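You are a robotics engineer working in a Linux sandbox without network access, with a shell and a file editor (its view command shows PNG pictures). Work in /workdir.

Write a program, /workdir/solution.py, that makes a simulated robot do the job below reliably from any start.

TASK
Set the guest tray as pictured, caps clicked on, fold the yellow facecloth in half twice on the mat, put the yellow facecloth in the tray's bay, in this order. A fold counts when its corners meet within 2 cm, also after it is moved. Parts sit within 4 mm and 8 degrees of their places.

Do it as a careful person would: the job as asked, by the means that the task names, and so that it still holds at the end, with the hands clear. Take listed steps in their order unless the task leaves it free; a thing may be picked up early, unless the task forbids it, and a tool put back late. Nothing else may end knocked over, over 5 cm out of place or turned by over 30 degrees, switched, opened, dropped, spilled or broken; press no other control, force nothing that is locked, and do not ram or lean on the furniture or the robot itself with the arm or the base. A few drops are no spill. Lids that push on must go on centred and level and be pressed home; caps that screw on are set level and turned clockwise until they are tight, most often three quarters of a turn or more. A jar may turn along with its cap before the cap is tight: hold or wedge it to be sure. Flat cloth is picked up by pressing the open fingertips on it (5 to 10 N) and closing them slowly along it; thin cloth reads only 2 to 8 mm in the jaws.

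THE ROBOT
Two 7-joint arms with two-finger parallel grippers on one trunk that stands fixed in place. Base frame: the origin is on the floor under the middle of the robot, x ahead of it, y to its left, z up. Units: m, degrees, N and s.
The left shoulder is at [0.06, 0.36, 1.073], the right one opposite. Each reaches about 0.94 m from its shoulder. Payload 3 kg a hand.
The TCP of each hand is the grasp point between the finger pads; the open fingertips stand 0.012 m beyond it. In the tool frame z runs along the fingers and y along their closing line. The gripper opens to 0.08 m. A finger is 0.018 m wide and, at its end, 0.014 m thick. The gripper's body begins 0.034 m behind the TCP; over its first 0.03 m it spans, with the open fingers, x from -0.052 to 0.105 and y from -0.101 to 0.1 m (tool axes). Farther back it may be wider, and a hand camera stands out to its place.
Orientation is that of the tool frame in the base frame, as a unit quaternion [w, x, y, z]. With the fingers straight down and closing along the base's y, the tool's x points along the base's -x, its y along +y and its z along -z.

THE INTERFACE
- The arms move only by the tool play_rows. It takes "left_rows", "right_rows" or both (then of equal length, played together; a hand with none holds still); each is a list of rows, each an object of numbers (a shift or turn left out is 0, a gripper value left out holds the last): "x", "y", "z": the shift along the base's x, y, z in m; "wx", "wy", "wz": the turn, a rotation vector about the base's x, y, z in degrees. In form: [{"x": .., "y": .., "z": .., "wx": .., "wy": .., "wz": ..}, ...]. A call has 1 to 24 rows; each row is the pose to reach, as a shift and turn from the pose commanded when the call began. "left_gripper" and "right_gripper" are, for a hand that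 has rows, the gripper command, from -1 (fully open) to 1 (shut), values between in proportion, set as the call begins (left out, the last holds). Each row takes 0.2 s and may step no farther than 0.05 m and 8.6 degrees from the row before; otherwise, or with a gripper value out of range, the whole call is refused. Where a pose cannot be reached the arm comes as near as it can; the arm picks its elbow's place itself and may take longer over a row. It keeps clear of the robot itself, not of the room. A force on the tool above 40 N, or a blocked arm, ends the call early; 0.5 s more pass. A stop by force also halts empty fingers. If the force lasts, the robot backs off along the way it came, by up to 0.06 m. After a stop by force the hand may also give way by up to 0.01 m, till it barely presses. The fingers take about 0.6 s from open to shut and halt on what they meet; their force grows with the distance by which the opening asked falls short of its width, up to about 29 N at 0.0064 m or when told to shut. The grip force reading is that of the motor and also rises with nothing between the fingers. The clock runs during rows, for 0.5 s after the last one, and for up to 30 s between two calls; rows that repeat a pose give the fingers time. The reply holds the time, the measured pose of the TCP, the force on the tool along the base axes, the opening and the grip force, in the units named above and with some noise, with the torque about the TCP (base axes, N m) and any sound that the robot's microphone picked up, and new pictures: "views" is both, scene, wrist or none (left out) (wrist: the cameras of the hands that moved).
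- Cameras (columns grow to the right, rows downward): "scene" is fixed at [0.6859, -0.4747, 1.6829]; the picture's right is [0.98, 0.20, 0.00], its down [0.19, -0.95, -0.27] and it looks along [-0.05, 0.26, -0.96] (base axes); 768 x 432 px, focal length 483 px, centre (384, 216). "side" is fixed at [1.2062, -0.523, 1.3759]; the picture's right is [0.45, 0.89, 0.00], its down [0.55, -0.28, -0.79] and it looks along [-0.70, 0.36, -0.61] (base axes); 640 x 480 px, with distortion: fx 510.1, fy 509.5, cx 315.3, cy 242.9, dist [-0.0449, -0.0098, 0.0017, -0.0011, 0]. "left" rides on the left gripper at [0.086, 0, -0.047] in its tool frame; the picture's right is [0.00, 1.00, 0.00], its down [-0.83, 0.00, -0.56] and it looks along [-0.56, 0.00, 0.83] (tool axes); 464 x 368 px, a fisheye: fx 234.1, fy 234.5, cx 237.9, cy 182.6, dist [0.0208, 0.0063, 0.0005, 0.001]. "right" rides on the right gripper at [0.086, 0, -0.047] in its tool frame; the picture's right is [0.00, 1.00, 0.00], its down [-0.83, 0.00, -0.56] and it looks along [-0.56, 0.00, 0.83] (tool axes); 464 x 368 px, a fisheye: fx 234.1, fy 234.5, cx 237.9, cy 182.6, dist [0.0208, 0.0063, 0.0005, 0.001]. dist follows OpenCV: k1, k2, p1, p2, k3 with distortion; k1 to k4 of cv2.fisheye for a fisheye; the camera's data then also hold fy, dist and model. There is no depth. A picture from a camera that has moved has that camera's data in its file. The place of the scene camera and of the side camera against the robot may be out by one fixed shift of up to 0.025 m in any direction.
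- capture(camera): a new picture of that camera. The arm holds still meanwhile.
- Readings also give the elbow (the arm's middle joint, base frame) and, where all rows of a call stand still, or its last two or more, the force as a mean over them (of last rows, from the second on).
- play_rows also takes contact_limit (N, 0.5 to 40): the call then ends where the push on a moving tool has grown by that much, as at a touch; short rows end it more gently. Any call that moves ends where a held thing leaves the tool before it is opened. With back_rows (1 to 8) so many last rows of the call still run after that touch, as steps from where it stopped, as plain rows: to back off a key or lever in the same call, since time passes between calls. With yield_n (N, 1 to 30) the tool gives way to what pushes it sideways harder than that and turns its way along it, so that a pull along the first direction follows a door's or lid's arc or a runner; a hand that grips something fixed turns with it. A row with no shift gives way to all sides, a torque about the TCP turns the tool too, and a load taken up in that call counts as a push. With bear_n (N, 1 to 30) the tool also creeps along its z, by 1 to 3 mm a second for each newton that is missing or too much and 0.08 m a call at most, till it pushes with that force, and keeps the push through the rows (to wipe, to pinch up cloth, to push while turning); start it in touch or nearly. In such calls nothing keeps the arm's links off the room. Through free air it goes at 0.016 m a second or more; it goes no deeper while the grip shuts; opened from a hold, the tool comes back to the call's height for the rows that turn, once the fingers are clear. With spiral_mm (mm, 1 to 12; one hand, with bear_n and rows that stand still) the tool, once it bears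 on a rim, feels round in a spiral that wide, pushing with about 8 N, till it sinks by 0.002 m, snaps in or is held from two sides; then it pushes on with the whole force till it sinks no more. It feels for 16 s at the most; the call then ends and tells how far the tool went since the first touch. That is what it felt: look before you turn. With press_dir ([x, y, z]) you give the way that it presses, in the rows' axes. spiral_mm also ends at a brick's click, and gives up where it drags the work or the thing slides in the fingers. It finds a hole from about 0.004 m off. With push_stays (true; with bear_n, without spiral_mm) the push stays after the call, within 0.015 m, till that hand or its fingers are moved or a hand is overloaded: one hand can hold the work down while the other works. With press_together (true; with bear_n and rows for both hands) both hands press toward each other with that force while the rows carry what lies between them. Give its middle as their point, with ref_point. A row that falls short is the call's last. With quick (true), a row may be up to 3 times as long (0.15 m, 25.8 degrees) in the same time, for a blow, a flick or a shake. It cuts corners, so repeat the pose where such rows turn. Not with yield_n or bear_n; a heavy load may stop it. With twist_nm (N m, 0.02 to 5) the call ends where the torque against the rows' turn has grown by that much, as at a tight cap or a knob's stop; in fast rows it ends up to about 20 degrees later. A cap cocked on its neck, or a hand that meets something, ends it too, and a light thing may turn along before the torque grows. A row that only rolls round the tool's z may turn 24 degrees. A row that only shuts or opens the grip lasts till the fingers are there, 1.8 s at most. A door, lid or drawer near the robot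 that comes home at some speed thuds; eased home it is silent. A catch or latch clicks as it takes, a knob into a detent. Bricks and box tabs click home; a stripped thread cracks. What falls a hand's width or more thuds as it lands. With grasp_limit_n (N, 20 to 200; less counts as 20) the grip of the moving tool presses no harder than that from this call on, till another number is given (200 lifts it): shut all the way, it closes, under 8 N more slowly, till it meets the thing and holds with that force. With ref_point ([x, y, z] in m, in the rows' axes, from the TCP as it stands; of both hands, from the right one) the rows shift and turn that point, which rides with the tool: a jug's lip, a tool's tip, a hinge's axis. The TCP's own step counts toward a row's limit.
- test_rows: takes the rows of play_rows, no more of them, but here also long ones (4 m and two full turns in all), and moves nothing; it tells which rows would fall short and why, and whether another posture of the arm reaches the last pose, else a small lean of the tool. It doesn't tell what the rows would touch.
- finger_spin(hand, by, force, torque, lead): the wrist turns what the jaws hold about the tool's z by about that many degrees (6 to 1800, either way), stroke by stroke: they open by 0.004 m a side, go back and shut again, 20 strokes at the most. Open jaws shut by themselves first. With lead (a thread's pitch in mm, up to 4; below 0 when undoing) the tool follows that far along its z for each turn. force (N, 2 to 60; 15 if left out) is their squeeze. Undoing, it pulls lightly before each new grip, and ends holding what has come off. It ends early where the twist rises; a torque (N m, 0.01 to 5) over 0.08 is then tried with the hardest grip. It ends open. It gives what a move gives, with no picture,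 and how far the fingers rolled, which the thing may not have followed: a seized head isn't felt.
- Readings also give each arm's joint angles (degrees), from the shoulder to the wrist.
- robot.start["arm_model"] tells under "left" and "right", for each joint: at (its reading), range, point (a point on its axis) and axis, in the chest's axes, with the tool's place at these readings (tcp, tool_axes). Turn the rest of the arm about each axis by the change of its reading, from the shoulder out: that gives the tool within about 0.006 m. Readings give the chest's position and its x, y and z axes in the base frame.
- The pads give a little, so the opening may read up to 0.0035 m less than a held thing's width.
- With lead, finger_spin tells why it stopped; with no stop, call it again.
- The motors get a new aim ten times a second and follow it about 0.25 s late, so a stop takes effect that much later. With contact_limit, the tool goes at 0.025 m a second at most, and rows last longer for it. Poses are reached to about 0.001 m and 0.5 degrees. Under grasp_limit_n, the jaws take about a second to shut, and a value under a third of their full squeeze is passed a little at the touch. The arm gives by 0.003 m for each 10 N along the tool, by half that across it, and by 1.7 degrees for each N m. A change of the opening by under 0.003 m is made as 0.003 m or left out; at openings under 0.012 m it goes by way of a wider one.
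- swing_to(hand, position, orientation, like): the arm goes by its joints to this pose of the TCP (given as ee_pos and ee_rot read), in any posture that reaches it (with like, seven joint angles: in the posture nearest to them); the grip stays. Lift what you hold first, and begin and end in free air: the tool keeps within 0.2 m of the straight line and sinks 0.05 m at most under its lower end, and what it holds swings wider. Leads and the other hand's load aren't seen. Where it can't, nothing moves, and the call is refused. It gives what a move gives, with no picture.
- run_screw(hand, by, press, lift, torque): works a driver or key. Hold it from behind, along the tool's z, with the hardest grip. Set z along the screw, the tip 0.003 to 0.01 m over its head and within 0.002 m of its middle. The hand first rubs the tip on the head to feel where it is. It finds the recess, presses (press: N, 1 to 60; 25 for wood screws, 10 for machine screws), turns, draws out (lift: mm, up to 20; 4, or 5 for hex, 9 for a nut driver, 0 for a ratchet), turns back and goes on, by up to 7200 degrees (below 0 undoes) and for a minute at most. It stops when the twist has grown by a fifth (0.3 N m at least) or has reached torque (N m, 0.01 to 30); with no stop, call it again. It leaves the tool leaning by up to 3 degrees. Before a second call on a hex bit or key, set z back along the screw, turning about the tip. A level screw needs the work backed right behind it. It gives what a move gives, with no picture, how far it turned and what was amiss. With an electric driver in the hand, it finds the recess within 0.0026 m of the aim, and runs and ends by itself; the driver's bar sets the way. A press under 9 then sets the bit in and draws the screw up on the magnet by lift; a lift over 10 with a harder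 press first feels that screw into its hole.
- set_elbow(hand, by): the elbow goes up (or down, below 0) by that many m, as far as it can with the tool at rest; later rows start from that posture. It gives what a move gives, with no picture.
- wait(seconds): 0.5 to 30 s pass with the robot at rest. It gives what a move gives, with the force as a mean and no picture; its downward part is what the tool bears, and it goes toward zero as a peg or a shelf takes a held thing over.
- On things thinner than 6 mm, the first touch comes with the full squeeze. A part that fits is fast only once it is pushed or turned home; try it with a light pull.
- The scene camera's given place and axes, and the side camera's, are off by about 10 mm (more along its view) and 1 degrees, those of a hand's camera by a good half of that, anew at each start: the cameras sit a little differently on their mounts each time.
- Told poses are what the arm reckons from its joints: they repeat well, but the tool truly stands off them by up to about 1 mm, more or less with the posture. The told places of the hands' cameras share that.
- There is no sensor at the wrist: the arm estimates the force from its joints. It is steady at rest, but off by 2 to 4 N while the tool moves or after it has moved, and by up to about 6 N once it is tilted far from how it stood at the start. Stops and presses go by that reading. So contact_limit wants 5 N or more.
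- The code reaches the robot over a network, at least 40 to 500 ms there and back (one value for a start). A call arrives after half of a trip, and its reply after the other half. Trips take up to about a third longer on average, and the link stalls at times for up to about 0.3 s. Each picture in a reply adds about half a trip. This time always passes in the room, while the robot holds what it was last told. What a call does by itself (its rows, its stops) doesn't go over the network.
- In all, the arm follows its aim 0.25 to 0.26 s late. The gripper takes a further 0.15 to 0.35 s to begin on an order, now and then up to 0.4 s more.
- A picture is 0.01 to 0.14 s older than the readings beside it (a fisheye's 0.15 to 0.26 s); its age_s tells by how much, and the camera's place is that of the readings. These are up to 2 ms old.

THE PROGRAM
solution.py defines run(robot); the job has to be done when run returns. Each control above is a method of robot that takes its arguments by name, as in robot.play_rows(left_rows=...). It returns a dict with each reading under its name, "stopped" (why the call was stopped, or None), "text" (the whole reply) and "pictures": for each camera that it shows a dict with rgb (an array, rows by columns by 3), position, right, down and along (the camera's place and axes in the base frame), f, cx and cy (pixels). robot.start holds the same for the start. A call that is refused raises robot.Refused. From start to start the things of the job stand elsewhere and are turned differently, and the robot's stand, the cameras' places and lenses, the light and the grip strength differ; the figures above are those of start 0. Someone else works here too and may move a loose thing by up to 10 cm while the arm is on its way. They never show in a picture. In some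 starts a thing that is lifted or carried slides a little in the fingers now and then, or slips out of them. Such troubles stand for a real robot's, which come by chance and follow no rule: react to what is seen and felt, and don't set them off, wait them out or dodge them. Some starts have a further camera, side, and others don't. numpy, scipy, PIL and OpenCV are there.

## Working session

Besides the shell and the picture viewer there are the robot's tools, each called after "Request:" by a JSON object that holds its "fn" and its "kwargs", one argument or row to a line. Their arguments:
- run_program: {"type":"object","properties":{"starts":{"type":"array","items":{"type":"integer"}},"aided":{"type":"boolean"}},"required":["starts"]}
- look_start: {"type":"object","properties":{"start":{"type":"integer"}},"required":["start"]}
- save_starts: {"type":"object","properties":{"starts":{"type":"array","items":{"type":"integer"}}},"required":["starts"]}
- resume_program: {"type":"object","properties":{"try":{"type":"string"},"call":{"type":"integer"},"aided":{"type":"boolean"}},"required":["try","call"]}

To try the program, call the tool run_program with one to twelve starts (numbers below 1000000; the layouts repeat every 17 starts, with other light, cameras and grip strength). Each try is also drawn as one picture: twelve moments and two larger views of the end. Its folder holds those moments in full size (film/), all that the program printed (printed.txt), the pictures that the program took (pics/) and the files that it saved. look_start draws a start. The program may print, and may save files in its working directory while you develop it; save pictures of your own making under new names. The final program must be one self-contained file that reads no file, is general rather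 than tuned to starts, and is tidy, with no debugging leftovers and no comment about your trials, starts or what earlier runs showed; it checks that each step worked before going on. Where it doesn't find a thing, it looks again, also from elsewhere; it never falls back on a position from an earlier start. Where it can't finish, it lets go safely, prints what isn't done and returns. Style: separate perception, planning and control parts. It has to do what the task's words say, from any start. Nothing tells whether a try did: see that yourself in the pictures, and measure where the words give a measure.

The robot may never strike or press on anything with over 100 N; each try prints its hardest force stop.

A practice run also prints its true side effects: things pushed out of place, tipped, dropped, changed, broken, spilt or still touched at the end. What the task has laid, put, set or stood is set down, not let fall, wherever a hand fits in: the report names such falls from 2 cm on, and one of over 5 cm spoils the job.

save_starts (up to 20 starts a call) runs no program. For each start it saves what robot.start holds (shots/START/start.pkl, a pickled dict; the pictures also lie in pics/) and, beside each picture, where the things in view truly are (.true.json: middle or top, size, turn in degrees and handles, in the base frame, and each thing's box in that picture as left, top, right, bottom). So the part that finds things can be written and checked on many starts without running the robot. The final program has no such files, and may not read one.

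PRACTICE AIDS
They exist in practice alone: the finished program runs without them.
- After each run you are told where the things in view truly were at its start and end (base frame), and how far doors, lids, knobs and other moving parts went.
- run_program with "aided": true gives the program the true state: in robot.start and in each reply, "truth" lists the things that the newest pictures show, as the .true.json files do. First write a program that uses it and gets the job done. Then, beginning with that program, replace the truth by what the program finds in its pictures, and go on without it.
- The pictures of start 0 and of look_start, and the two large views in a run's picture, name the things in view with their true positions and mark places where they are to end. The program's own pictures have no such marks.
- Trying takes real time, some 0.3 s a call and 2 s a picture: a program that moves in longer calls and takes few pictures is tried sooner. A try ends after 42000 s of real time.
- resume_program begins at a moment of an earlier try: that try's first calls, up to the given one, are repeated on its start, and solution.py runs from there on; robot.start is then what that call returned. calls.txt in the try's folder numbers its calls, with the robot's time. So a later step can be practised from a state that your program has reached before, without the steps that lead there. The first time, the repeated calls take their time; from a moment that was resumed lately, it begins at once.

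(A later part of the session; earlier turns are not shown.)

```bash
cd /workdir && cat src/e_plan.py src/f_rig.py
```

```text
# ======================================================================================
# Planning: reach, clearance and grasps
# ======================================================================================

FINGERTIP = 0.012
CAMERA_IN_HAND, CAMERA_ALONG = np.array([0.086, 0.0, -0.047]), np.array([-0.563, 0.0, 0.826])
WRIST_BEHIND, WRIST_ASIDE, WRIST_RADIUS = 0.207, 0.088, 0.07
CRAMPED_STRETCH, LEAST_STRETCH, EASY_STRETCH, FULL_STRETCH = 0.25, 0.38, 0.71, 0.7185
WRIST_TURN = (-100.0, 198.0)
HANDED = {"left": -1, "right": 1}
LANE_EDGE = -0.018
BOARD = np.array([[x, BOARD_FOOT + s * np.sin(np.radians(BOARD_LEAN)), s * np.cos(np.radians(BOARD_LEAN))]
                  for x in np.linspace(*BOARD_SPAN, 24) for s in np.linspace(0, BOARD_LENGTH, 33)])


def viewpoint(xy, height, yaw, pitch):
    """The hand pose whose camera looks at a spot on the table from that height."""
    axes = Frame.of_hand(pose((0, 0), 0, yaw, pitch)).axes
    along = axes @ CAMERA_ALONG
    position = np.array([*xy, 0]) + along * height / along[2] - axes @ CAMERA_IN_HAND
    return pose(position, position[2], yaw, pitch)


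@dataclass
class Arm:
    """Where an arm can take its hand."""
    shoulder: np.ndarray
    side: str = "right"

    def outward(self, point):
        return heading(point[:2] - self.shoulder[:2])

    def wrist(self, hand_pose):
        hand = Frame.of_hand(hand_pose)
        toward = hand.local(self.shoulder)[:2]
        return hand([*toward * WRIST_ASIDE / length(toward), -WRIST_BEHIND])

    def bulk(self, hand_pose):
        """Points round the hand's body and its wrist."""
        body = [resample(rectangle(0.08, 0.101, z, (0.028, 0)), 0.03) for z in (-0.034, -0.07, -0.11)]
        return np.vstack([Frame.of_hand(hand_pose)(np.vstack(body)), self.wrist(hand_pose) + circle(WRIST_RADIUS, 0, count=12)])

    def stretch(self, hand_pose):
        return length(self.wrist(hand_pose) - self.shoulder)

    def wound(self, hand_pose):
        """The same pose with its yaw in the wrist's range, or None if the wrist cannot turn there."""
        low, high = sorted(HANDED[self.side] * np.array(WRIST_TURN))
        turn = wrap(hand_pose[3] - self.outward(hand_pose), (low + high) / 2)
        if not low <= turn <= high:
            return None
        return np.array([*hand_pose[:3], self.outward(hand_pose) + turn, *hand_pose[4:]])

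    def looking_at(self, xy, height, turn, pitch):
        """A viewpoint with the hand turned by that much from outward, or less if that would cramp the arm."""
        for turn in np.linspace(turn, 0, 10):
            hand_pose = viewpoint(xy, height, self.outward(np.array(xy)) + turn, pitch)
            if self.stretch(hand_pose) > LEAST_STRETCH:
                break
        return self.within_reach(hand_pose)

    def eased(self, hand_pose):
        """The pose, leaning toward the shoulder or away from it if the arm would be cramped or stretched."""
        way = direction(self.outward(hand_pose) - hand_pose[3])
        lean = np.array([0, 0, 0, 0, *way]) * (-1 if self.stretch(hand_pose) < LEAST_STRETCH else 1)
        for degrees in range(0, 40, 2):
            if CRAMPED_STRETCH < self.stretch(hand_pose + degrees * lean) < EASY_STRETCH - 0.02:
                break
        return hand_pose + degrees * lean

    def within_reach(self, hand_pose):
        """The pose, drawn in toward the shoulder if the arm is too short for it."""
        inward = pose(-0.005 * direction(self.outward(hand_pose)), 0, 0)
        while self.stretch(hand_pose) > FULL_STRETCH:
            hand_pose = hand_pose + inward
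        return hand_pose


def hand_boxes(opening):
    """The hand as boxes (low corner, high corner) in the tool frame, with y folded over."""
    gap = opening / 2
    return np.array([[[-0.009, gap, -0.004], [0.009, gap + 0.014, FINGERTIP]],
                     [[-0.01, gap, -0.012], [0.01, gap + 0.02, -0.004]],
                     [[-0.01, gap, -0.034], [0.01, gap + 0.027, -0.012]],
                     [[-0.052, 0.0, -0.11], [0.105, 0.101, -0.034]],
                     [[-0.06, 0.0, -0.26], [0.06, 0.06, -0.11]]])


def clearance(arm, hand_pose, opening, points):
    """The gap between the hand or wrist and the nearest of the points; negative where they overlap."""
    if not len(points):
        return np.inf
    local = Frame.of_hand(hand_pose).local(points)
    local[:, 1] = np.abs(local[:, 1])
    boxes = hand_boxes(opening)[:, :, None]
    hand = np.maximum(boxes[:, 0] - local, local - boxes[:, 1]).max(axis=2).min()
    return min(hand, np.linalg.norm(points - arm.wrist(hand_pose), axis=1).min() - WRIST_RADIUS)


def lowest_points(hand_pose):
    """How far the fingertips and the hand's body reach below the TCP."""
    down = -Frame.of_hand(hand_pose).axes[2]
    boxes = hand_boxes(0.0) * down
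    return boxes.max(axis=1).sum(axis=1)[[0, 3]]


def fixtures(scene):
    return np.vstack([BOARD, scene.tray(np.vstack(TRAY_RIMS)), scene.clutter])


def obstacles(scene, without=()):
    parts = [frame(part.shape.skin) for part, frame in scene.frames().items() if part not in without]
    return np.vstack([fixtures(scene), *parts])


@dataclass(frozen=True)
class Grasp:
    """A way to hold a part: the hand's pose in the part's frame, and the jaws' opening and final width.

    A fitting grasp leaves the part free to go into its place in the tray.
    """
    pose: np.ndarray
    opening: float
    width: float
    fitting: bool
    cost: float = 0.0
    skew: float = 0.0

    def on(self, frame):
        return np.array([*frame(self.pose[:3]), frame.yaw + self.pose[3] + self.skew, *self.pose[4:]])

    def held(self):
        """The part's frame in the tool frame."""
        return Frame.of_hand(self.pose).inverse()


GRIP_HEIGHT = {BOTTLE: 0.055, CAP: 0.0165, POT: 0.036, LID: 0.017, DISH: 0.0245, REST: 0.0185, SOAP: 0.0185}


def upright_grasps(shape):
    """Grasps from straight above, as (spot, height, yaw, width, margins of the opening, fitting)."""
    height = GRIP_HEIGHT[shape]
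    if shape.is_round:
        return [((0, 0), height, yaw, 2 * shape.radius, (0.022, 0.012), True) for yaw in range(0, 360, 15)]
    long, short = shape.half
    grasps = []
    for turn in (0, 180):
        grasps.append(((0, 0), height, 90 + turn, 2 * long, (0.016, 0.009), True))
        grasps.append(((0, 0), 0.0155, 90 + turn, 2 * long, (0.016, 0.009), False))
        for x in (0.0, 0.012 - long, long - 0.012):
            grasps.append(((x, 0), 0.0155, turn, 2 * short, (0.022, 0.009), False))
            if shape.hollow:
                grasps += [((0.75 * x, side * (short - 0.0015)), 0.018, turn, 0.003, (0.01,), False) for side in (-1, 1)]
    return grasps


def grasps_of(shape):
    """All grasps of a shape: also leaning ones, which reach farther, and skewed ones, which turn it as they shut."""
    grasps = []
    for spot, height, yaw, width, margins, fitting in upright_grasps(shape):
        for pitch in (0, -15, -25, -35, -45, 15):
            leaning = pose(spot, height, yaw, pitch)
            leaning[2] = max(height, lowest_points(leaning)[0] + 0.0015)
            if leaning[2] < lowest_points(leaning)[1] + 0.004:
                continue
            cost = abs(pitch) / 15 + 40 * length(spot)
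            grasps += [Grasp(leaning, min(width + margin, 0.08), width, fitting and not pitch, cost + 0.7 * k)
                       for k, margin in enumerate(margins)]
            if shape is REST and pitch < 0:
                grasps += [Grasp(leaning, min(width + 0.03, 0.08), width, False, cost + 3, skew) for skew in (-18, 18)]
    return grasps


GRASPS = {shape: grasps_of(shape) for shape in GRIP_HEIGHT}


@dataclass
class Move:
    """Take a part with a grasp and put it at a frame: into its place, or aside."""
    part: Part
    grasp: Grasp
    goal: Frame
    final: bool


class Planner:
    """Chooses grasps, places to put things and routes for one arm."""

    def __init__(self, scene, arm):
        self.scene, self.arm = scene, arm

    def strain(self, hand_pose, opening, points, least=0.0015):
        """The cost of a hand pose: higher when it is tight or stretched, infinite when it will not do."""
        hand_pose = self.arm.wound(hand_pose)
        if hand_pose is None or not CRAMPED_STRETCH - 0.02 < (stretch := self.arm.stretch(hand_pose)) < FULL_STRETCH:
            return np.inf
        gap = clearance(self.arm, hand_pose, opening, points)
        if gap < least:
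            return np.inf
        turn = abs(hand_pose[3] - self.arm.outward(hand_pose) - 45)
        return 200 * max(0.009 - gap, 0) + 400 * max(stretch - EASY_STRETCH, 0) + turn / 150

    def _best_goal(self, part, grasp, goals, points, least):
        costs = [self.strain(Grasp(grasp.pose, 0, 0, False).on(goal), grasp.width + 0.007, points, least) for goal in goals]
        return min(costs), goals[int(np.argmin(costs))]

    def _picks(self, part, grasps, points):
        """The grasps that can be made where the part stands, the easiest first."""
        costs = [(grasp.cost + self.strain(grasp.on(self.scene.loose[part]), grasp.opening, points), k)
                 for k, grasp in enumerate(grasps)]
        return [(cost, grasps[k]) for cost, k in sorted(costs) if np.isfinite(cost)]

    def into_place(self, part):
        """Moves that take the part straight to its place, the easiest first."""
        points = obstacles(self.scene, [part])
        around_place = obstacles(self.scene, [part, part.base, part.base and part.base.base])
        place = self.scene.place_of(part)
        goals = [place @ Frame.level(0, 0, 0, yaw) for yaw in (range(0, 360, 15) if part.shape.is_round else (0, 180))]
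        moves = []
        for cost, grasp in self._picks(part, [grasp for grasp in GRASPS[part.shape] if grasp.fitting], points)[:6]:
            extra, goal = self._best_goal(part, grasp, goals, around_place, -0.001)
            if np.isfinite(extra):
                moves.append((cost + extra, Move(part, grasp, goal, True)))
        return [move for _, move in sorted(moves, key=lambda entry: entry[0])]

    def free_spots(self, part, keep_out=lambda xy: False):
        """Spots on the table with room all round, the nearest to the part first."""
        points = np.vstack([obstacles(self.scene, [part])[len(BOARD):], self.scene.cloth])[::3, :2]
        spots = [xy for xy in Chart((0.2, TABLE_FRONT + 0.07), (0.5, 0.1), 0.02).xy.reshape(-1, 2)
                 if not self.scene.over_tray(xy, 0.03) and not keep_out(xy)
                 and self.arm.stretch(pose(xy, 0.02, 0)) < EASY_STRETCH - 0.04]
        room = [np.linalg.norm(points - xy, axis=1).min() - part.shape.radius for xy in spots]
        costs = [length(xy - self.scene.loose[part].xy) + 6 * max(0.055 - gap, 0) for xy, gap in zip(spots, room)]
        return [spots[k] for k in np.argsort(costs) if room[k] > 0.012]

    def aside(self, part, keep_out=lambda xy: False):
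        """Moves that put the part on a free spot in easy reach."""
        points = obstacles(self.scene, [part])
        spots = self.free_spots(part, keep_out)[:40:2]
        moves = []
        for _, grasp in self._picks(part, GRASPS[part.shape], points)[:4]:
            yaw = self.scene.loose[part].yaw
            yaws = [yaw + turn for turn in (0, -30, 30)] if part.shape.is_round else [wrap(0, yaw, 180), wrap(90, yaw, 180)]
            for xy in spots:
                cost, goal = self._best_goal(part, grasp, [Frame.level(*xy, 0, yaw) for yaw in yaws], points, 0.006)
                if np.isfinite(cost):
                    moves.append(Move(part, grasp, goal, False))
                    break
        return moves

    def unblock(self, part):
        """Moves that put aside another part which is in the way of taking this one."""
        others = {other: frame(other.shape.skin) for other, frame in self.scene.loose.items() if other is not part}
        choices = []
        for cost, grasp in self._picks(part, GRASPS[part.shape], obstacles(self.scene, self.scene.loose))[:40]:
            hand_pose = grasp.on(self.scene.loose[part])
            blockers = [other for other, skin in others.items() if clearance(self.arm, hand_pose, grasp.opening, skin) < 0.002]
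            choices.append((cost + 4 * len(blockers), blockers))
        near = self.scene.loose[part].xy
        for _, blockers in sorted(choices, key=lambda choice: choice[0]):
            for other in blockers:
                if moves := self.aside(other, lambda xy: length(xy - near) < 0.16 or abs(xy[1] - near[1]) < 0.09):
                    return moves
        return []

    def route(self, start, goal, opening, load=None):
        """A way up, across and down, no higher than the hand and its load (part, frame in the tool) need."""
        part, held = load or (None, None)
        points = np.vstack([obstacles(self.scene, [part]), self.scene.cloth])
        for height in np.arange(max(start[2], goal[2]), 0.5, 0.008):
            first, last = at_height(start, height), at_height(goal, height)
            way = [self.arm.within_reach(step) for step in line(first, last, steps_between(first, last))]
            closely = [step for a, b in zip([first] + way, way) for step in line(a, b, 3)]
            if all(self._passes(step, opening, points, part, held) for step in closely):
                break
        return [first] * bool(height > start[2]) + way + [goal] * bool(height > goal[2])

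    def _passes(self, hand_pose, opening, points, part, held):
        if part is not None:
            skin = Frame.of_hand(hand_pose)(held(part.shape.skin))
            middle = skin[:, :2].mean(0)
            near = np.linalg.norm(points[:, :2] - middle, axis=1) < np.linalg.norm(skin[:, :2] - middle, axis=1).max() + 0.008
            if near.any() and points[near, 2].max() > skin[:, 2].min() - 0.004:
                return False
        return clearance(self.arm, hand_pose, opening, points) > 0.004

    def parking(self, cloth):
        """Where to take a heap with that footprint, and where to leave it clear of the tray's lane."""
        middle = cloth.mean(0)
        yaw = wrap(heading(np.linalg.svd(cloth - middle, full_matrices=False)[2][0]), 0, 180)
        local = Frame.level(*middle, 0, yaw).local(np.column_stack([cloth, 0 * cloth[:, 0]]))
        waist = np.array([0, np.median(local[np.abs(local[:, 0]) < 0.02, 1]), 0])
        parts = np.array([frame.xy for frame in self.scene.loose.values()] + [[1.0, 0.0]])

        def cost(goal):
            xy = goal(local - waist)[:, :2]
            crowding = max(0.05 - np.linalg.norm(xy[:, None] - parts, axis=2).min(), 0)
            return (3 * max(xy[:, 1].max() - LANE_EDGE + 0.02, 0) + 3 * crowding + max(TABLE_FRONT - xy[:, 1].min(), 0)
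                    + max(TABLE_END - xy[:, 0].min(), 0) + 0.1 * length(goal.xy - [-0.02, -0.1]))

        goals = [Frame.level(x, y, 0, turn) for x in np.arange(-0.08, 0.01, 0.01) for y in np.arange(-0.14, -0.07, 0.01)
                 for turn in range(-20, 21, 5)]
        return Frame.level(*middle, 0, yaw) @ Frame.level(*waist, 0), min(goals, key=cost)


# ======================================================================================
# Control: the arms
# ======================================================================================

FULL_OPENING = 0.08
ROWS_PER_CALL = 20


class Rig:
    """Both arms and the cameras, addressed in the bench frame."""

    def __init__(self, robot):
        self.robot = robot
        self.reading = robot.start
        self.bench = Frame.level(0, 0, 0, 0)
        self.mounts, self.greys = {}, {}
        self._aims = {}

    def shoulder(self, side):
        chest = Frame(np.array(self.reading["chest position"]), np.array(self.reading["chest axes"]).T)
        return self.bench.local(chest(self.robot.start["arm_model"][side]["point"][0]))

    def frame(self, side):
        w, x, y, z = self.reading[side + "_ee_rot"]
        axes = Rotation.from_quat([x, y, z, w]).as_matrix()
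        return self.bench.inverse() @ Frame(np.array(self.reading[side + "_ee_pos"]), axes)

    def pose(self, side):
        """The measured pose, its yaw unwound as far as the wrist is."""
        frame = self.frame(side)
        outward = heading(frame.origin - self.shoulder(side))
        return frame.hand_pose(outward - HANDED[side] * self.reading[side + "_joint angles"][6])

    def width(self, side):
        return self.reading[side + "_gripper_width"]

    def force(self, side):
        return np.array(self.reading[side + "_force"]) @ self.bench.axes

    def look(self, camera):
        picture = self.robot.capture(camera=camera)["pictures"][camera]
        return View(picture, self.bench, self.mounts.get(camera), self.greys.get(camera))

    def _aim(self, side):
        """The frame that the hand was last told to take, in the bench frame."""
        return self.bench.inverse() @ self._aims[side] if side in self._aims else self.frame(side)

    def _rows(self, side, poses):
        rows, first = [], self._aim(side)
        for goal in map(Frame.of_hand, poses):
            turn = Rotation.from_matrix(goal.axes @ first.axes.T).as_rotvec(degrees=True)
            values = [*self.bench.axes @ (goal.origin - first.origin), *self.bench.axes @ turn]
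            rows.append(dict(zip(("x", "y", "z", "wx", "wy", "wz"), map(float, values))))
        return rows

    def _call(self, paths, **arguments):
        """One call of rows; a hand that ends far from its aim is reckoned from where it stands."""
        self.reading = self.robot.play_rows(**{side + "_rows": self._rows(side, path) for side, path in paths.items()}, **arguments)
        stopped = self.reading["stopped"] or ("out of reach" if "out of reach" in self.reading["text"] else None)
        for side, path in paths.items():
            aim = Frame.of_hand(path[-1])
            miss = aim.inverse() @ self.frame(side)
            MISS(side, self.frame(side).origin - aim.origin, np.degrees(Rotation.from_matrix(miss.axes).as_rotvec()))
            self._aims[side] = self.bench @ aim
            if stopped or length(miss.origin) > 0.0025 or Rotation.from_matrix(miss.axes).magnitude() > 0.025:
                del self._aims[side]
        return stopped

    def can(self, routes):
        """Whether the hands named can go through these poses together."""
        try:
            return "fall short" not in self.robot.test_rows(**{side + "_rows": self._rows(side, route) for side, route in routes.items()})["text"]
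        except self.robot.Refused as refusal:
            NOTE("refused", refusal)
            return False

    def play(self, paths, openings=None, **options):
        """Run a list of poses for each hand named, one pose a row. Returns why it stopped, or None."""
        count = len(next(iter(paths.values())))
        size = int(np.ceil(count / np.ceil(count / ROWS_PER_CALL)))
        grips = {side + "_gripper": float(np.clip(1 - 2 * opening / FULL_OPENING, -1, 1)) for side, opening in (openings or {}).items()}
        for first in range(0, count, size):
            if stopped := self._call({side: path[first:first + size] for side, path in paths.items()}, **grips, **options):
                return stopped
        return None

    def move_both(self, routes, openings=None, step=0.04, hold=0, **options):
        """Take each hand named along straight legs through its poses, all in step."""
        now = {side: self.pose(side) for side in routes}
        paths = {side: [] for side in routes}
        for leg in zip(*routes.values()):
            count = max(steps_between(now[side], goal, step) for side, goal in zip(routes, leg))
            for side, goal in zip(routes, leg):
                paths[side] += line(now[side], goal, count)
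                now[side] = goal
        return self.play({side: path + [path[-1]] * hold for side, path in paths.items()}, openings, **options)

    def move(self, side, *route, opening=None, **options):
        return self.move_both({side: route}, None if opening is None else {side: opening}, **options)

    def stay(self, sides, rows, opening=None, **options):
        """Hold the pose for some rows, to work the fingers or to press."""
        openings = None if opening is None else {side: opening for side in sides}
        return self.play({side: [self._aim(side).hand_pose(0)] * rows for side in sides}, openings, **options)

    def grip(self, sides, opening=0.0, **options):
        """Work the fingers and wait until they have come to rest."""
        self.stay(sides, 5, opening, **options)
        for _ in range(3):
            before = [self.width(side) for side in sides]
            if all(abs(width - opening) < 0.002 and opening for width in before):
                break
            self.stay(sides, 1, **options)
            if np.allclose([self.width(side) for side in sides], before, atol=0.0005):
                break

    def heard(self, sound):
        return any(sound in entry for entry in self.reading["text"].splitlines() if entry.startswith("heard"))

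    def is_twisted(self, side):
        """Whether the arm has drifted out of its natural, elbow-up posture."""
        joints = self.reading[side + "_joint angles"]
        return abs(joints[2]) > 55 or abs(joints[4]) > 120

    def untwist(self, side):
        """Rise into free air and swing back to the natural posture."""
        now = self.pose(side)
        self.move(side, at_height(now, max(now[2], 0.2)))
        outward = heading(now[:2] - self.shoulder(side)[:2])
        yaw = wrap(now[3], outward + HANDED[side] * 50)
        goal = self.bench @ Frame.of_hand(pose(self.shoulder(side)[:2] + 0.55 * direction(outward), 0.25, yaw))
        x, y, z, w = Rotation.from_matrix(goal.axes).as_quat()
        like = [HANDED[side] * wrap(outward + self.bench.yaw), 10, 0, 120, 0, 50, HANDED[side] * (outward - yaw)]
        try:
            self.reading = self.robot.swing_to(hand=side, position=goal.origin.tolist(), orientation=[w, x, y, z], like=like)
            self._aims.pop(side, None)
        except self.robot.Refused as refusal:
            NOTE("refused", refusal)
```

```bash
cd /workdir && cat src/g_worker.py src/h_tray.py; cat dev.py exp/cl.py exp/x.py off.py; cat /tmp/t.py
```

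```text
# ======================================================================================
# Control: getting about the bench
# ======================================================================================

HAND = "right"
LEFT_REST = np.array([0.32, 0.4, 1.1])


def find_mat(rig):
    """Set the rig's bench frame roughly, from the cameras that overlook the table."""
    cameras = ["scene"]
    for retreat in (0.0, 0.1, 0.1):
        if retreat:
            rig.move_both({side: [rig.pose(side) + [-retreat / 2, outward * retreat, retreat, 0, 0, 0]]
                           for side, outward in (("left", 1), ("right", -1))})
            cameras = list(rig.robot.start["pictures"])
        if bench := find_bench([rig.look(camera) for camera in cameras]):
            rig.bench = bench
            return
    raise Trouble("the mat and the tray were not found")


def left_rest(rig):
    rest = rig.bench.local(LEFT_REST)
    return pose(rest, rest[2], heading(rest - rig.shoulder("left")))


def rest_left_arm(rig):
    now = rig.pose("left")
    rig.move("left", at_height(now, max(now[2], OVER_BOARD)), left_rest(rig))
    if rig.is_twisted("left"):
        rig.untwist("left")
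        rig.move("left", left_rest(rig))


def calibrate_hand_camera(rig):
    """Look at the mat from all sides, to learn its exact place and how the camera sits on the hand."""
    rig.move(HAND, at_height(rig.pose(HAND), max(rig.pose(HAND)[2], 0.24)))
    views = []
    for _ in range(3):
        arm, corner = Arm(rig.shoulder(HAND)), MAT_HALF * [1, -1]
        for hand_pose in [arm.looking_at((0, 0), 0.27, -60, -30),
                          *(pose(corner, 0.125, arm.outward(corner) + turn) for turn in (-40, 50, 140)),
                          arm.looking_at((0.06, 0), 0.25, 170, -25), arm.looking_at((0, 0), 0.28, 50, -25)]:
            height = max(hand_pose[2], rig.pose(HAND)[2])
            rig.move(HAND, at_height(rig.pose(HAND), height), at_height(hand_pose, height), hand_pose, opening=FULL_OPENING, hold=1)
            views.append(rig.look(HAND))
        rig.greys[HAND] = np.median([view.grey for view in views], axis=0)
        for view in views:
            view.grey = rig.greys[HAND]
        rig.bench, rig.mounts[HAND], share = calibrate(views, rig.bench, (45, 30, 20, 12, 6, 3, 2, 2), rig.mounts.get(HAND))
        NOTE("calibrated", share)
        if share > 0.45:
            return
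    raise Trouble("the mat's edge was not seen clearly enough to measure by")


class Worker:
    """The right arm at the bench: it travels over what stands there, and looks."""

    def __init__(self, rig):
        self.rig, self.scene = rig, Scene()
        self.arm = Arm(rig.shoulder(HAND))
        self.planner = Planner(self.scene, self.arm)

    @property
    def pose(self):
        return self.rig.pose(HAND)

    def go(self, goal, opening=None, load=None):
        """Travel to a pose in free air. Returns why it stopped, or None."""
        if load is None and self.rig.is_twisted(HAND):
            self.rig.untwist(HAND)
        wound = self.arm.wound(goal)
        goal = goal if wound is None else wound
        route = self.planner.route(self.pose, goal, max(opening or 0, self.rig.width(HAND)), load)
        return self.rig.move(HAND, *route, opening=opening, hold=1)

    def rise(self, by):
        return self.rig.move(HAND, raised(self.pose, by), step=0.025, hold=1)

    def lower(self, target, limit=8):
        """Go straight down to a pose, or until something is touched. Returns the height left."""
        target = np.array([*target[:3], wrap(target[3], self.pose[3]), *target[4:]])
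        if length((target - self.pose)[:2]) > 0.002 or np.abs(target - self.pose)[3:].max() > 1.5:
            self.rig.move(HAND, at_height(target, self.pose[2]), step=0.02)
        self.rig.move(HAND, target, step=0.02, contact_limit=limit)
        return self.pose[2] - target[2]

    def look(self):
        return self.rig.look(HAND)

    def look_down(self, xy, height, turn=170, pitch=-34):
        """A picture of a spot, with the hand turned by that much from the way the arm reaches."""
        hand_pose = self.arm.looking_at(xy, height, turn, pitch)
        if self.scene.tray is None:
            self.rig.move(HAND, hand_pose, hold=1)
        else:
            self.go(hand_pose, FULL_OPENING)
        return self.look()

    def survey(self, turn=170, y=-0.1):
        """Look over the whole bench for the tray and the parts."""
        views = [self.look_down((x, y), 0.27, turn, -34 if turn > 90 else -15) for x in (0.08, 0.2, 0.33, 0.46)]
        expected = self.scene.tray.xy if self.scene.tray else TRAY_BESIDE_MAT
        if any(self.scene.see_tray(view) for view in sorted(views, key=lambda view: abs(view.frame.xy[0] - expected[0] - 0.085))):
            self.scene.survey(views)
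            return True
        return False

    def find(self, parts):
        """Survey the bench until the tray and these parts are seen, from other sides if need be."""
        for turn, y in ((170, -0.1), (10, -0.06), (110, -0.02)):
            if self.survey(turn, y) and all(part in self.scene.loose for part in parts):
                return True
        return False

    def find_tray(self):
        for turn, height in ((60, 0.26), (150, 0.3), (-20, 0.3)):
            middle = self.scene.tray([np.mean(TRAY_ENDS), -0.04, 0])[:2]
            if self.scene.see_tray(self.look_down(middle, height, wrap(turn - self.arm.outward(middle), 50), -20)):
                return
        raise Trouble("the tray was not found")

    def find_cloth(self):
        for xy, height, turn in (((0, -0.03), 0.34, 60), ((0.08, -0.03), 0.4, 0), ((0.25, -0.05), 0.36, 150)):
            if self.scene.see_cloth(self.look_down(xy, height, turn, -28)):
                return
        raise Trouble("the cloth was not found")


# ======================================================================================
# The job: setting the tray
# ======================================================================================

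TRAY_ON_MAT = Frame.level(-0.068, 0.078, MAT_TOP, 0)
HOVER = 0.08
ENTRY = {BOTTLE: 0.018, CAP: 0.012, POT: 0.0105, LID: 0.007, DISH: 0.0055, REST: 0.015, SOAP: 0.004}
SEATED = {BOTTLE: 0.006, CAP: 0.007, POT: 0.004, LID: 0.0035, DISH: 0.002, REST: 0.0105, SOAP: 0.003}
HOME_PRESS = 28


class TraySetter:
    """Slides the tray onto the mat, where all its places are in reach, fills it and slides it back."""

    def __init__(self, worker):
        self.worker, self.rig, self.scene, self.planner = worker, worker.rig, worker.scene, worker.planner
        self.home = None

    def fetch_tray(self):
        if not self.worker.find(KIT) and self.scene.tray is None:
            raise Trouble("the tray was not found")
        self.park_cloth()
        self.worker.find_tray()
        self.home = self.scene.tray
        self.slide_tray(TRAY_ON_MAT, 0.012)

    def return_tray(self):
        if self.home is not None:
            self.worker.find_tray()
            self.slide_tray(self.home, 0.008)

    def park_cloth(self):
        """Move the heap of cloth to the front of the mat, out of the tray's way."""
        for attempt in range(5):
            self.worker.find_cloth()
            cloth = self.scene.cloth[:, :2]
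            in_lane = cloth[cloth[:, 1] > LANE_EDGE]
            NOTE("cloth", len(cloth), len(in_lane), cloth.min(0), cloth.max(0))
            if len(in_lane) < 3:
                return
            if attempt == 0 or len(in_lane) > len(cloth) / 4:
                self.shift_cloth(*self.planner.parking(cloth))
            else:
                tip = in_lane[np.argmax(in_lane[:, 1])]
                spot = cloth[np.linalg.norm(cloth - tip, axis=1) < 0.045].mean(0)
                self.shift_cloth(Frame.level(*spot, 0, 0), Frame.level(spot[0], spot[1] + LANE_EDGE - tip[1] - 0.04, 0, 0))
        raise Trouble("the cloth could not be cleared out of the tray's way")

    def shift_cloth(self, start, goal):
        self.worker.go(pose(start.xy, 0.09, start.yaw), FULL_OPENING)
        self.worker.lower(pose(start.xy, 0.018, start.yaw), 14)
        self.rig.grip([HAND], 0.006)
        yaw = self.worker.pose[3] + wrap(goal.yaw - start.yaw)
        self.rig.move(HAND, at_height(self.worker.pose, 0.06), pose(goal.xy, 0.06, yaw), step=0.025)
        self.worker.lower(pose(goal.xy, 0.024, yaw))
        self.rig.grip([HAND], 0.07)
        self.worker.rise(0.08)

    def slide_tray(self, goal, tolerance):
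        """Draw the tray by its near wall, lifted over the mat's edge, while its far end slides."""
        for _ in range(5):
            error = goal.inverse() @ self.scene.tray
            NOTE("tray error", error.xy, error.yaw)
            if length(error.xy) < tolerance and abs(error.yaw) < 300 * tolerance:
                return
            start, end = (pose(frame([TRAY_ENDS[0], 0, 0]), frame.origin[2] + 0.0205, frame.yaw + 90) for frame in (self.scene.tray, goal))
            self.worker.go(raised(start, 0.04), 0.03)
            if self.worker.lower(start, 10) < 0.003:
                self.rig.grip([HAND])
                if self.rig.width(HAND) > 0.002:
                    lift = [0, 0, 0.016, 0, 0, 2.7]
                    self.rig.move(HAND, start + lift, step=0.008) or self.rig.move(HAND, end + lift, step=0.02, contact_limit=20)
                    self.rig.move(HAND, pose(self.worker.pose, end[2], self.worker.pose[3]), step=0.006, contact_limit=14)
                    self.scene.expect_tray(self.worker.pose[:2] - TRAY_ENDS[0] * direction(goal.yaw), goal.yaw)
                self.rig.grip([HAND], 0.03)
            self.worker.rise(0.06)
            self.worker.find_tray()
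        raise Trouble("the tray could not be slid")

    def set_part(self, part):
        """Bring one part to its place, by way of a free spot if it cannot be held fit for that where it stands."""
        for _ in range(12):
            if part not in self.scene.loose and not self.worker.find([part]):
                raise Trouble(f"the {part.name} was not found")
            moves = self.planner.into_place(part) or self.planner.aside(part) or self.planner.unblock(part)
            if not moves:
                raise Trouble(f"the {part.name} cannot be reached")
            move = moves[0]
            NOTE("move", move.part.name, move.final, move.grasp.pose, move.grasp.opening, move.goal.xy)
            if (held := self.take(move)) is None:
                continue
            if not move.final:
                self.set_aside(move, held)
            elif self.insert(move, held):
                return
        raise Trouble(f"the {part.name} would not go into its place")

    def take(self, move):
        """Have a close look at a part and grip it. Returns its frame in the tool, or None."""
        part, grasp = move.part, move.grasp
        expected = self.scene.loose[part]
        self.worker.go(raised(grasp.on(expected), HOVER), grasp.opening)
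        if not self.scene.see_part(self.worker.look(), part):
            del self.scene.loose[part]
            return None
        CHECK("seen", part, self.scene.loose[part])
        change = expected.inverse() @ self.scene.loose[part]
        if length(change.xy) > 0.008 or (not part.shape.is_round and abs(change.yaw) > 6):
            return None
        target = grasp.on(expected @ Frame.level(*change.origin, 0 if part.shape.is_round else change.yaw))
        if self.worker.lower(target, 10) < 0.002:
            self.rig.grip([HAND])
            if -0.0045 < self.rig.width(HAND) - grasp.width < 0.003 and self.rig.width(HAND) > 0.0008:
                off = self.rig.frame(HAND).local(target[:3]) * [1, 0, 1]
                return Frame(off, np.eye(3)) @ grasp.held()
            self.rig.grip([HAND], grasp.opening)
        self.worker.rise(HOVER)
        return None

    def hand_for(self, frame, held):
        return (frame @ held.inverse()).hand_pose(self.worker.pose[3])

    def carry(self, move, held, height):
        """Bring the part over its goal. Tells whether it is still in the hand."""
        width = self.rig.width(HAND)
        stopped = self.worker.rise(0.012) or self.worker.go(raised(self.hand_for(move.goal, held), height), load=(move.part, held))
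        del self.scene.loose[move.part]
        return not stopped and abs(self.rig.width(HAND) - width) < 0.003 and self.rig.width(HAND) > 0.0008

    def let_go(self, move):
        self.rig.grip([HAND], min(move.grasp.width + 0.007, FULL_OPENING))
        self.worker.rise(HOVER)

    def set_aside(self, move, held):
        if self.carry(move, held, 0.015):
            self.worker.lower(raised(self.hand_for(move.goal, held), -0.002), 7)
            self.scene.loose[move.part] = move.goal
        self.let_go(move)

    def insert(self, move, held):
        """Put a held part into its place and let go. Tells whether it is seen to sit there."""
        part = move.part
        turn = self.scene.place_of(part).inverse() @ move.goal
        if not self.carry(move, held, ENTRY[part.shape] + 0.025):
            self.let_go(move)
            return False
        for _ in range(3):
            view = self.worker.look()
            NOTE("tray seen", self.scene.see_tray(view, search=False))
            CHECK("tray", None, self.scene.tray)
            if part.shape in (CAP, LID):
                NOTE("base seen", self.scene.see_placed(view, part.base, 0.005))
                CHECK("base", part.base, self.scene.frames()[part.base])
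            frame, share = fit_part(view, part, self.rig.frame(HAND) @ held, IN_JAWS)
            CHECK("held", part, self.rig.frame(HAND) @ held)
            CHECK("refit %.2f %s" % (share, np.round(((self.rig.frame(HAND) @ held).inverse() @ frame).origin * 1000, 1)), part, frame)
            target = self.hand_for(self.scene.place_of(part) @ turn, held)
            if self.seat(part, target):
                break
            self.rig.move(HAND, raised(target, ENTRY[part.shape] + 0.025), step=0.02, hold=1)
        self.let_go(move)
        view = self.worker.look()
        self.scene.see_tray(view, search=False)
        there = self.scene.see_placed(view, part, 0.0045)
        NOTE("placed", part.name, there)
        CHECK("placed", part, self.scene.frames().get(part, self.scene.place_of(part)))
        self.scene.placed.setdefault(part, self.scene.tray.inverse() @ self.scene.place_of(part))
        return True

    def seat(self, part, target):
        """Lower a held part into its holder, feeling for the way in if it meets the rim. Tells whether it went in."""
        self.rig.move(HAND, raised(target, ENTRY[part.shape] + 0.005), step=0.02, hold=1)
        gap = self.worker.lower(raised(target, -0.002), 7) - 0.002
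        NOTE("gap", gap)
        if gap > SEATED[part.shape]:
            self.rig.stay([HAND], 3, bear_n=9, spiral_mm=5)
            gap = self.worker.pose[2] - target[2]
            NOTE("gap after spiral", gap)
        if gap > SEATED[part.shape]:
            return False
        if part.shape in (CAP, LID):
            self.rig.stay([HAND], 10, bear_n=HOME_PRESS)
            NOTE("gap after press", self.worker.pose[2] - target[2])
        return True
"development hooks: logging wrapper round the robot"
import pickle,numpy as np,time,os
def log(*a):
    with open('log.txt','a') as f: print(*a,file=f)
class Rec:
    def __init__(s,robot):
        s._r=robot; s.start=robot.start; s.Refused=robot.Refused; s.n=0; s.truth={}; s.caps=[]; s.tag=''; s.last=robot.start; s._note(robot.start)
    def _note(s,r):
        t=r.get('truth')
        if t:
            caps=[x for x in t if x['name']=='bottle cap']
            if caps: s.caps=caps
            for x in t: s.truth[x['name']]=x
    def __getattr__(s,name):
        f=getattr(s._r,name)
        def call(**k):
            r=f(**k); s.n+=1; s._note(r)
            opt={a:b for a,b in k.items() if not a.endswith('_rows')}
            if name=='test_rows': log(' #%d test'%s.n,r['text'][:150].replace('\n',' '))
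            elif name=='capture':
                log(' #%d capture'%s.n,k['camera'],s.tag)
                os.makedirs('d',exist_ok=True)
                pickle.dump(dict(picture=r['pictures'][k['camera']],camera=k['camera'],truth=r.get('truth'),tag=s.tag,bench=G.get('rig') and (G['rig'].bench.origin,G['rig'].bench.axes),mounts=G.get('rig') and {a:(m.origin,m.axes) for a,m in G['rig'].mounts.items()},greys=G.get('rig') and dict(G['rig'].greys),reading={a:b for a,b in s.last.items() if a not in('pictures','text','truth')}),open('d/%03d.pkl'%s.n,'wb'))
            else:
                s.last=r
                sides=[h for h in('left','right') if h+'_rows' in k or k.get('hand')==h] or ['right']
                extra=[l for l in r['text'].split('\n') if not l.startswith(('left_','right_','clock','chest','right joints','left joints'))]
                log(' #%d %s t=%.1f'%(s.n,name if name!='play_rows' else 'n=%d'%len(k[sides[0]+'_rows']),r['clock']),{a:(round(b,3) if isinstance(b,float) else b) for a,b in opt.items()} or '',*['%s %s F%s w%.1f g%.0f'%(h[0],r[h+'_ee_pos'],r[h+'_force'],1000*r[h+'_gripper_width'],r[h+'_finger_force']) for h in sides],'STOP '+str(r['stopped']) if r['stopped'] else '',' | '.join(extra)[:300])
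            return r
        return call

G={}
def HOOK(R,rig): G['R']=R; G['rig']=rig
def fmt(a):
    if isinstance(a,np.ndarray): return np.array2string(a,precision=4,suppress_small=True,max_line_width=300)
    if isinstance(a,(float,np.floating)): return '%.4f'%a
    return str(a)
def NOTE(*a):
    log('>',*map(fmt,a))
    if 'R' in G: G['R'].tag=' '.join(map(fmt,a[:2]))
TN={'teal bottle':'shampoo bottle','pink bottle':'lotion bottle','cream bottle':'shower gel bottle','orange bottle':'bath oil bottle','soap':'guest soap'}
def CHECK(what,part,frame):
    R=G['R']; b=G['rig'].bench
    if not R.truth: log('>',what,part.name if part else '',fmt(frame.origin)); return
    if part is None:
        t=R.truth["tray's bay"]; e=frame([0,0,.008])-b.local(t['top'])
    else:
        c=frame([0,0,part.shape.height/2])
        t=min(R.caps,key=lambda x:np.linalg.norm(b.local(x['centre'])-c)) if part.name.endswith('cap') else R.truth[TN.get(part.name,part.name)]
        e=c-b.local(t['centre'])
    log('> CHECK',what,part.name if part else '','err mm',np.round(e*1000,1),'yaw %.1f'%((frame.yaw+b.yaw-t['yaw']+90)%180-90),'tilt est %.1f true'%np.degrees(np.arccos(min(1,frame.axes[2,2]))),t.get('tilt'))

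def MISS(side,d,r): log('    miss',side[0],np.round(d*1000,1),np.round(r,1))
def CLOTH(what,sight=None):
    R=G['R']; b=G['rig'].bench; t=R.truth.get('yellow facecloth')
    s='> CLOTH '+what+(' area %.2f'%(sight.area/.0625) if sight else '')
    if t: s+=' true %s open %s'%(np.round(b.local(t['own_corners'])*1000).astype(int).tolist(),t['lies_open'])
    log(s)
def tc(R,rig): return rig.bench.local(R.truth['yellow facecloth']['own_corners'])
def mm(a): return np.round(1000*np.asarray(a)).astype(int).tolist()
def resumed(robot,run='014_start9',n=91):
    import pickle
    R=Rec(robot); rig=Rig(R); HOOK(R,rig); d=pickle.load(open(f'/workdir/runs/{run}/d/{n:03d}.pkl','rb'))
    rig.bench=Frame(*d['bench']); rig.mounts={k:Frame(*v) for k,v in d['mounts'].items()}; rig.greys=d['greys']
    w=Worker(rig); w.scene.expect_tray(TRAY_BESIDE_MAT,0); rest_left_arm(rig)
    return R,rig,w,Folder(w)
def tc(R,rig): return rig.bench.local(R.truth['yellow facecloth']['own_corners'])
def mm(a): return np.round(1000*np.asarray(a)).astype(int).tolist()
def resumed(robot,run='014_start9',n=91):
    import pickle
    R=Rec(robot); rig=Rig(R); HOOK(R,rig); d=pickle.load(open(f'/workdir/runs/{run}/d/{n:03d}.pkl','rb'))
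    rig.bench=Frame(*d['bench']); rig.mounts={k:Frame(*v) for k,v in d['mounts'].items()}; rig.greys=d['greys']
    w=Worker(rig); w.scene.expect_tray(TRAY_BESIDE_MAT,0); rest_left_arm(rig)
    return R,rig,w,Folder(w)
def run(robot):
    R,rig,w,f=resumed(robot)
    NOTE('folded',1); s=f.look(np.array([-.06,-.02]),.3,.012); CLOTH('fold1',s); log('> corners',mm(s.corners))
    log('>',f.turn_over(s,SECOND_FOLD))
    NOTE('folded',2); s=f.look(np.array([-.06,-.08]),.28,.018); CLOTH('fold2',s); log('> corners',mm(s.corners))
    poses,st=f.planner.stowing(s); log('>',f.can(poses,st))
    f.pinch(poses,FOUR_LAYERS); CLOTH('pinched'); f.follow(st[:3],step=.025); CLOTH('over'); f.follow(st[3:],step=.015); CLOTH('laid'); f.release(poses); CLOTH('released')
    NOTE('folded',3); s=f.look(np.array([.27,.06]),.28,.022)
"offline helpers"
import glob,pickle,numpy as np,cv2,importlib,sys
import lib; from lib import *
def load(run,tag=None,camera='right'):
    out=[]
    for f in sorted(glob.glob(f'runs/{run}/d/*.pkl')):
        d=pickle.load(open(f,'rb'))
        if d['camera']==camera and (tag is None or d['tag']==tag): d['n']=int(f.split('/')[-1][:-4]); out.append(d)
    return out
def true_bench(k):
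    import tr; m=tr.truth(k%17)['mat']; return Frame.level(*m['top'][:2],.74,m['yaw'])
def ortho(v,xr,yr,z,res=.0005,img=None,frame=None):
    X,Y=np.meshgrid(np.arange(xr[0],xr[1],res),np.arange(yr[1],yr[0],-res)); P=np.stack([X,Y,X*0+z],-1)
    if frame is not None: P=frame(P)
    uv=v.project(P).astype(np.float32); return cv2.remap(v.rgb if img is None else img,uv[...,0],uv[...,1],cv2.INTER_CUBIC)
def tile(ims,cols,name='v/a.png',labels=None):
    H=max(i.shape[0] for i in ims); W=max(i.shape[1] for i in ims); out=np.zeros((H*-(-len(ims)//cols),W*cols,3),np.uint8)
    for k,i in enumerate(ims):
        if i.dtype!=np.uint8: i=np.clip(i*255,0,255).astype(np.uint8)
        if i.ndim==2: i=np.dstack([i]*3)
        i=i.copy()
        if labels: cv2.putText(i,str(labels[k]),(3,12),0,.42,(0,0,0),3); cv2.putText(i,str(labels[k]),(3,12),0,.42,(255,255,0),1)
        out[k//cols*H:k//cols*H+i.shape[0],k%cols*W:k%cols*W+i.shape[1]]=i
    cv2.imwrite(name,out[:,:,::-1])
NAMES={'teal bottle':'shampoo bottle','pink bottle':'lotion bottle','cream bottle':'shower gel bottle','orange bottle':'bath oil bottle','soap':'guest soap'}
def true_parts(k):
    import json; b=true_bench(k); out={}
    for c in('scene','side'):
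        T=json.load(open(f'/workdir/shots/{k%17}/pics/000_{c}.true.json'))['things']; caps=[x for x in T if x['name']=='bottle cap']
        for p in KIT:
            if p.shape is CAP: t=[caps[KIT.index(p)-4]] if len(caps)==4 else []
            else: t=[x for x in T if x['name']==NAMES.get(p.name,p.name)]
            if t: out.setdefault(p,Frame.level(*b.local(t[0]['centre'])[:2],0,t[0]['yaw']-b.yaw))
    return out
np.set_printoptions(suppress=True,precision=2,linewidth=200)

def view_of(d):
    m=d['mounts'].get(d['camera']); return View(d['picture'],Frame(*d['bench']),m and Frame(*m),d['greys'].get(d['camera']))
def cap(run,n):
    d=pickle.load(open(glob.glob(f'/workdir/runs/{run}/d/{n:03d}.pkl')[0],'rb')); d['n']=n; return d
lib.NOTE=lambda *a:None
from off import *
import time
D=pickle.load(open('/tmp/looks.pkl','rb'))
ST={'A':((-.355,-.196),(-.355,.524),0),'B':((-.355,-.246),(-.355,.474),0),'C':((-.355,-.296),(-.355,.424),0),'D':((-.117,-.449),(-.627,.06),45),'E':((-.117,-.548),(-.627,-.039),45)}
def planner(k):
    r,l,y=ST[k]; sc=Scene(); sc.expect_tray(TRAY_BESIDE_MAT,0); sc.placed={p:Frame.level(*p.place,0) for p in KIT}
    rest=np.array(l)+Frame.level(0,0,0,y)([.26,.04,0])[:2]
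    return ClothPlanner(sc,{'right':Arm(np.array([*r,.333])),'left':Arm(np.array([*l,.333]),'left')},pose(rest,.36,y+9))
def label(d,xy,r=.016):
    k=np.argmin(np.linalg.norm(d['P']-xy,axis=1))
    if length(d['P'][k]-xy)>r: return None
    if sorted(np.linalg.norm(d['P']-d['P'][k],axis=1))[1]<.04: return 'dbl'
    return int(k)
def good(d):
    T=[(label(d,t.xy),t) for t in d['s'].tips]; T=[(k,t) for k,t in T if isinstance(k,int)]
    return [(a,b) for i,(k,a) in enumerate(T) for m,b in T[:i] if (k-m)%2 and length(a.xy-b.xy)>.15]
from collections import Counter
for k in 'ACE':
    P=planner(k); c=Counter(); t0=time.time()
    for d in D[::3]:
        if d['open']>.93:
            pl=P.folding(d['s'],FIRST_FOLD); c['flat',bool(pl),bool(pl) and P.is_clear(P.approach(pl[0])+pl[1])]+=1; continue
        G=P.opening_grips(d['s'],0,None); g=next((g for g in G[:25] if P.is_clear(P.approach(g)+P.hanging(g))),None)
        if g is None: c['nothing']+=1; continue
        ks=[label(d,p[:2],.045) for p in g.values()]
        if len(ks)==1: act='one'
        elif all(isinstance(k,int) for k in ks): act='adjacent' if (ks[0]-ks[1])%2 else 'diagonal'
        else: act='+'.join(sorted('corner' if isinstance(k,int) else str(k) for k in ks))
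        c[bool(good(d)),act]+=1; c['rank>0']+=g is not G[0]
    print(k,sorted(c.items(),key=str),time.time()-t0)
```

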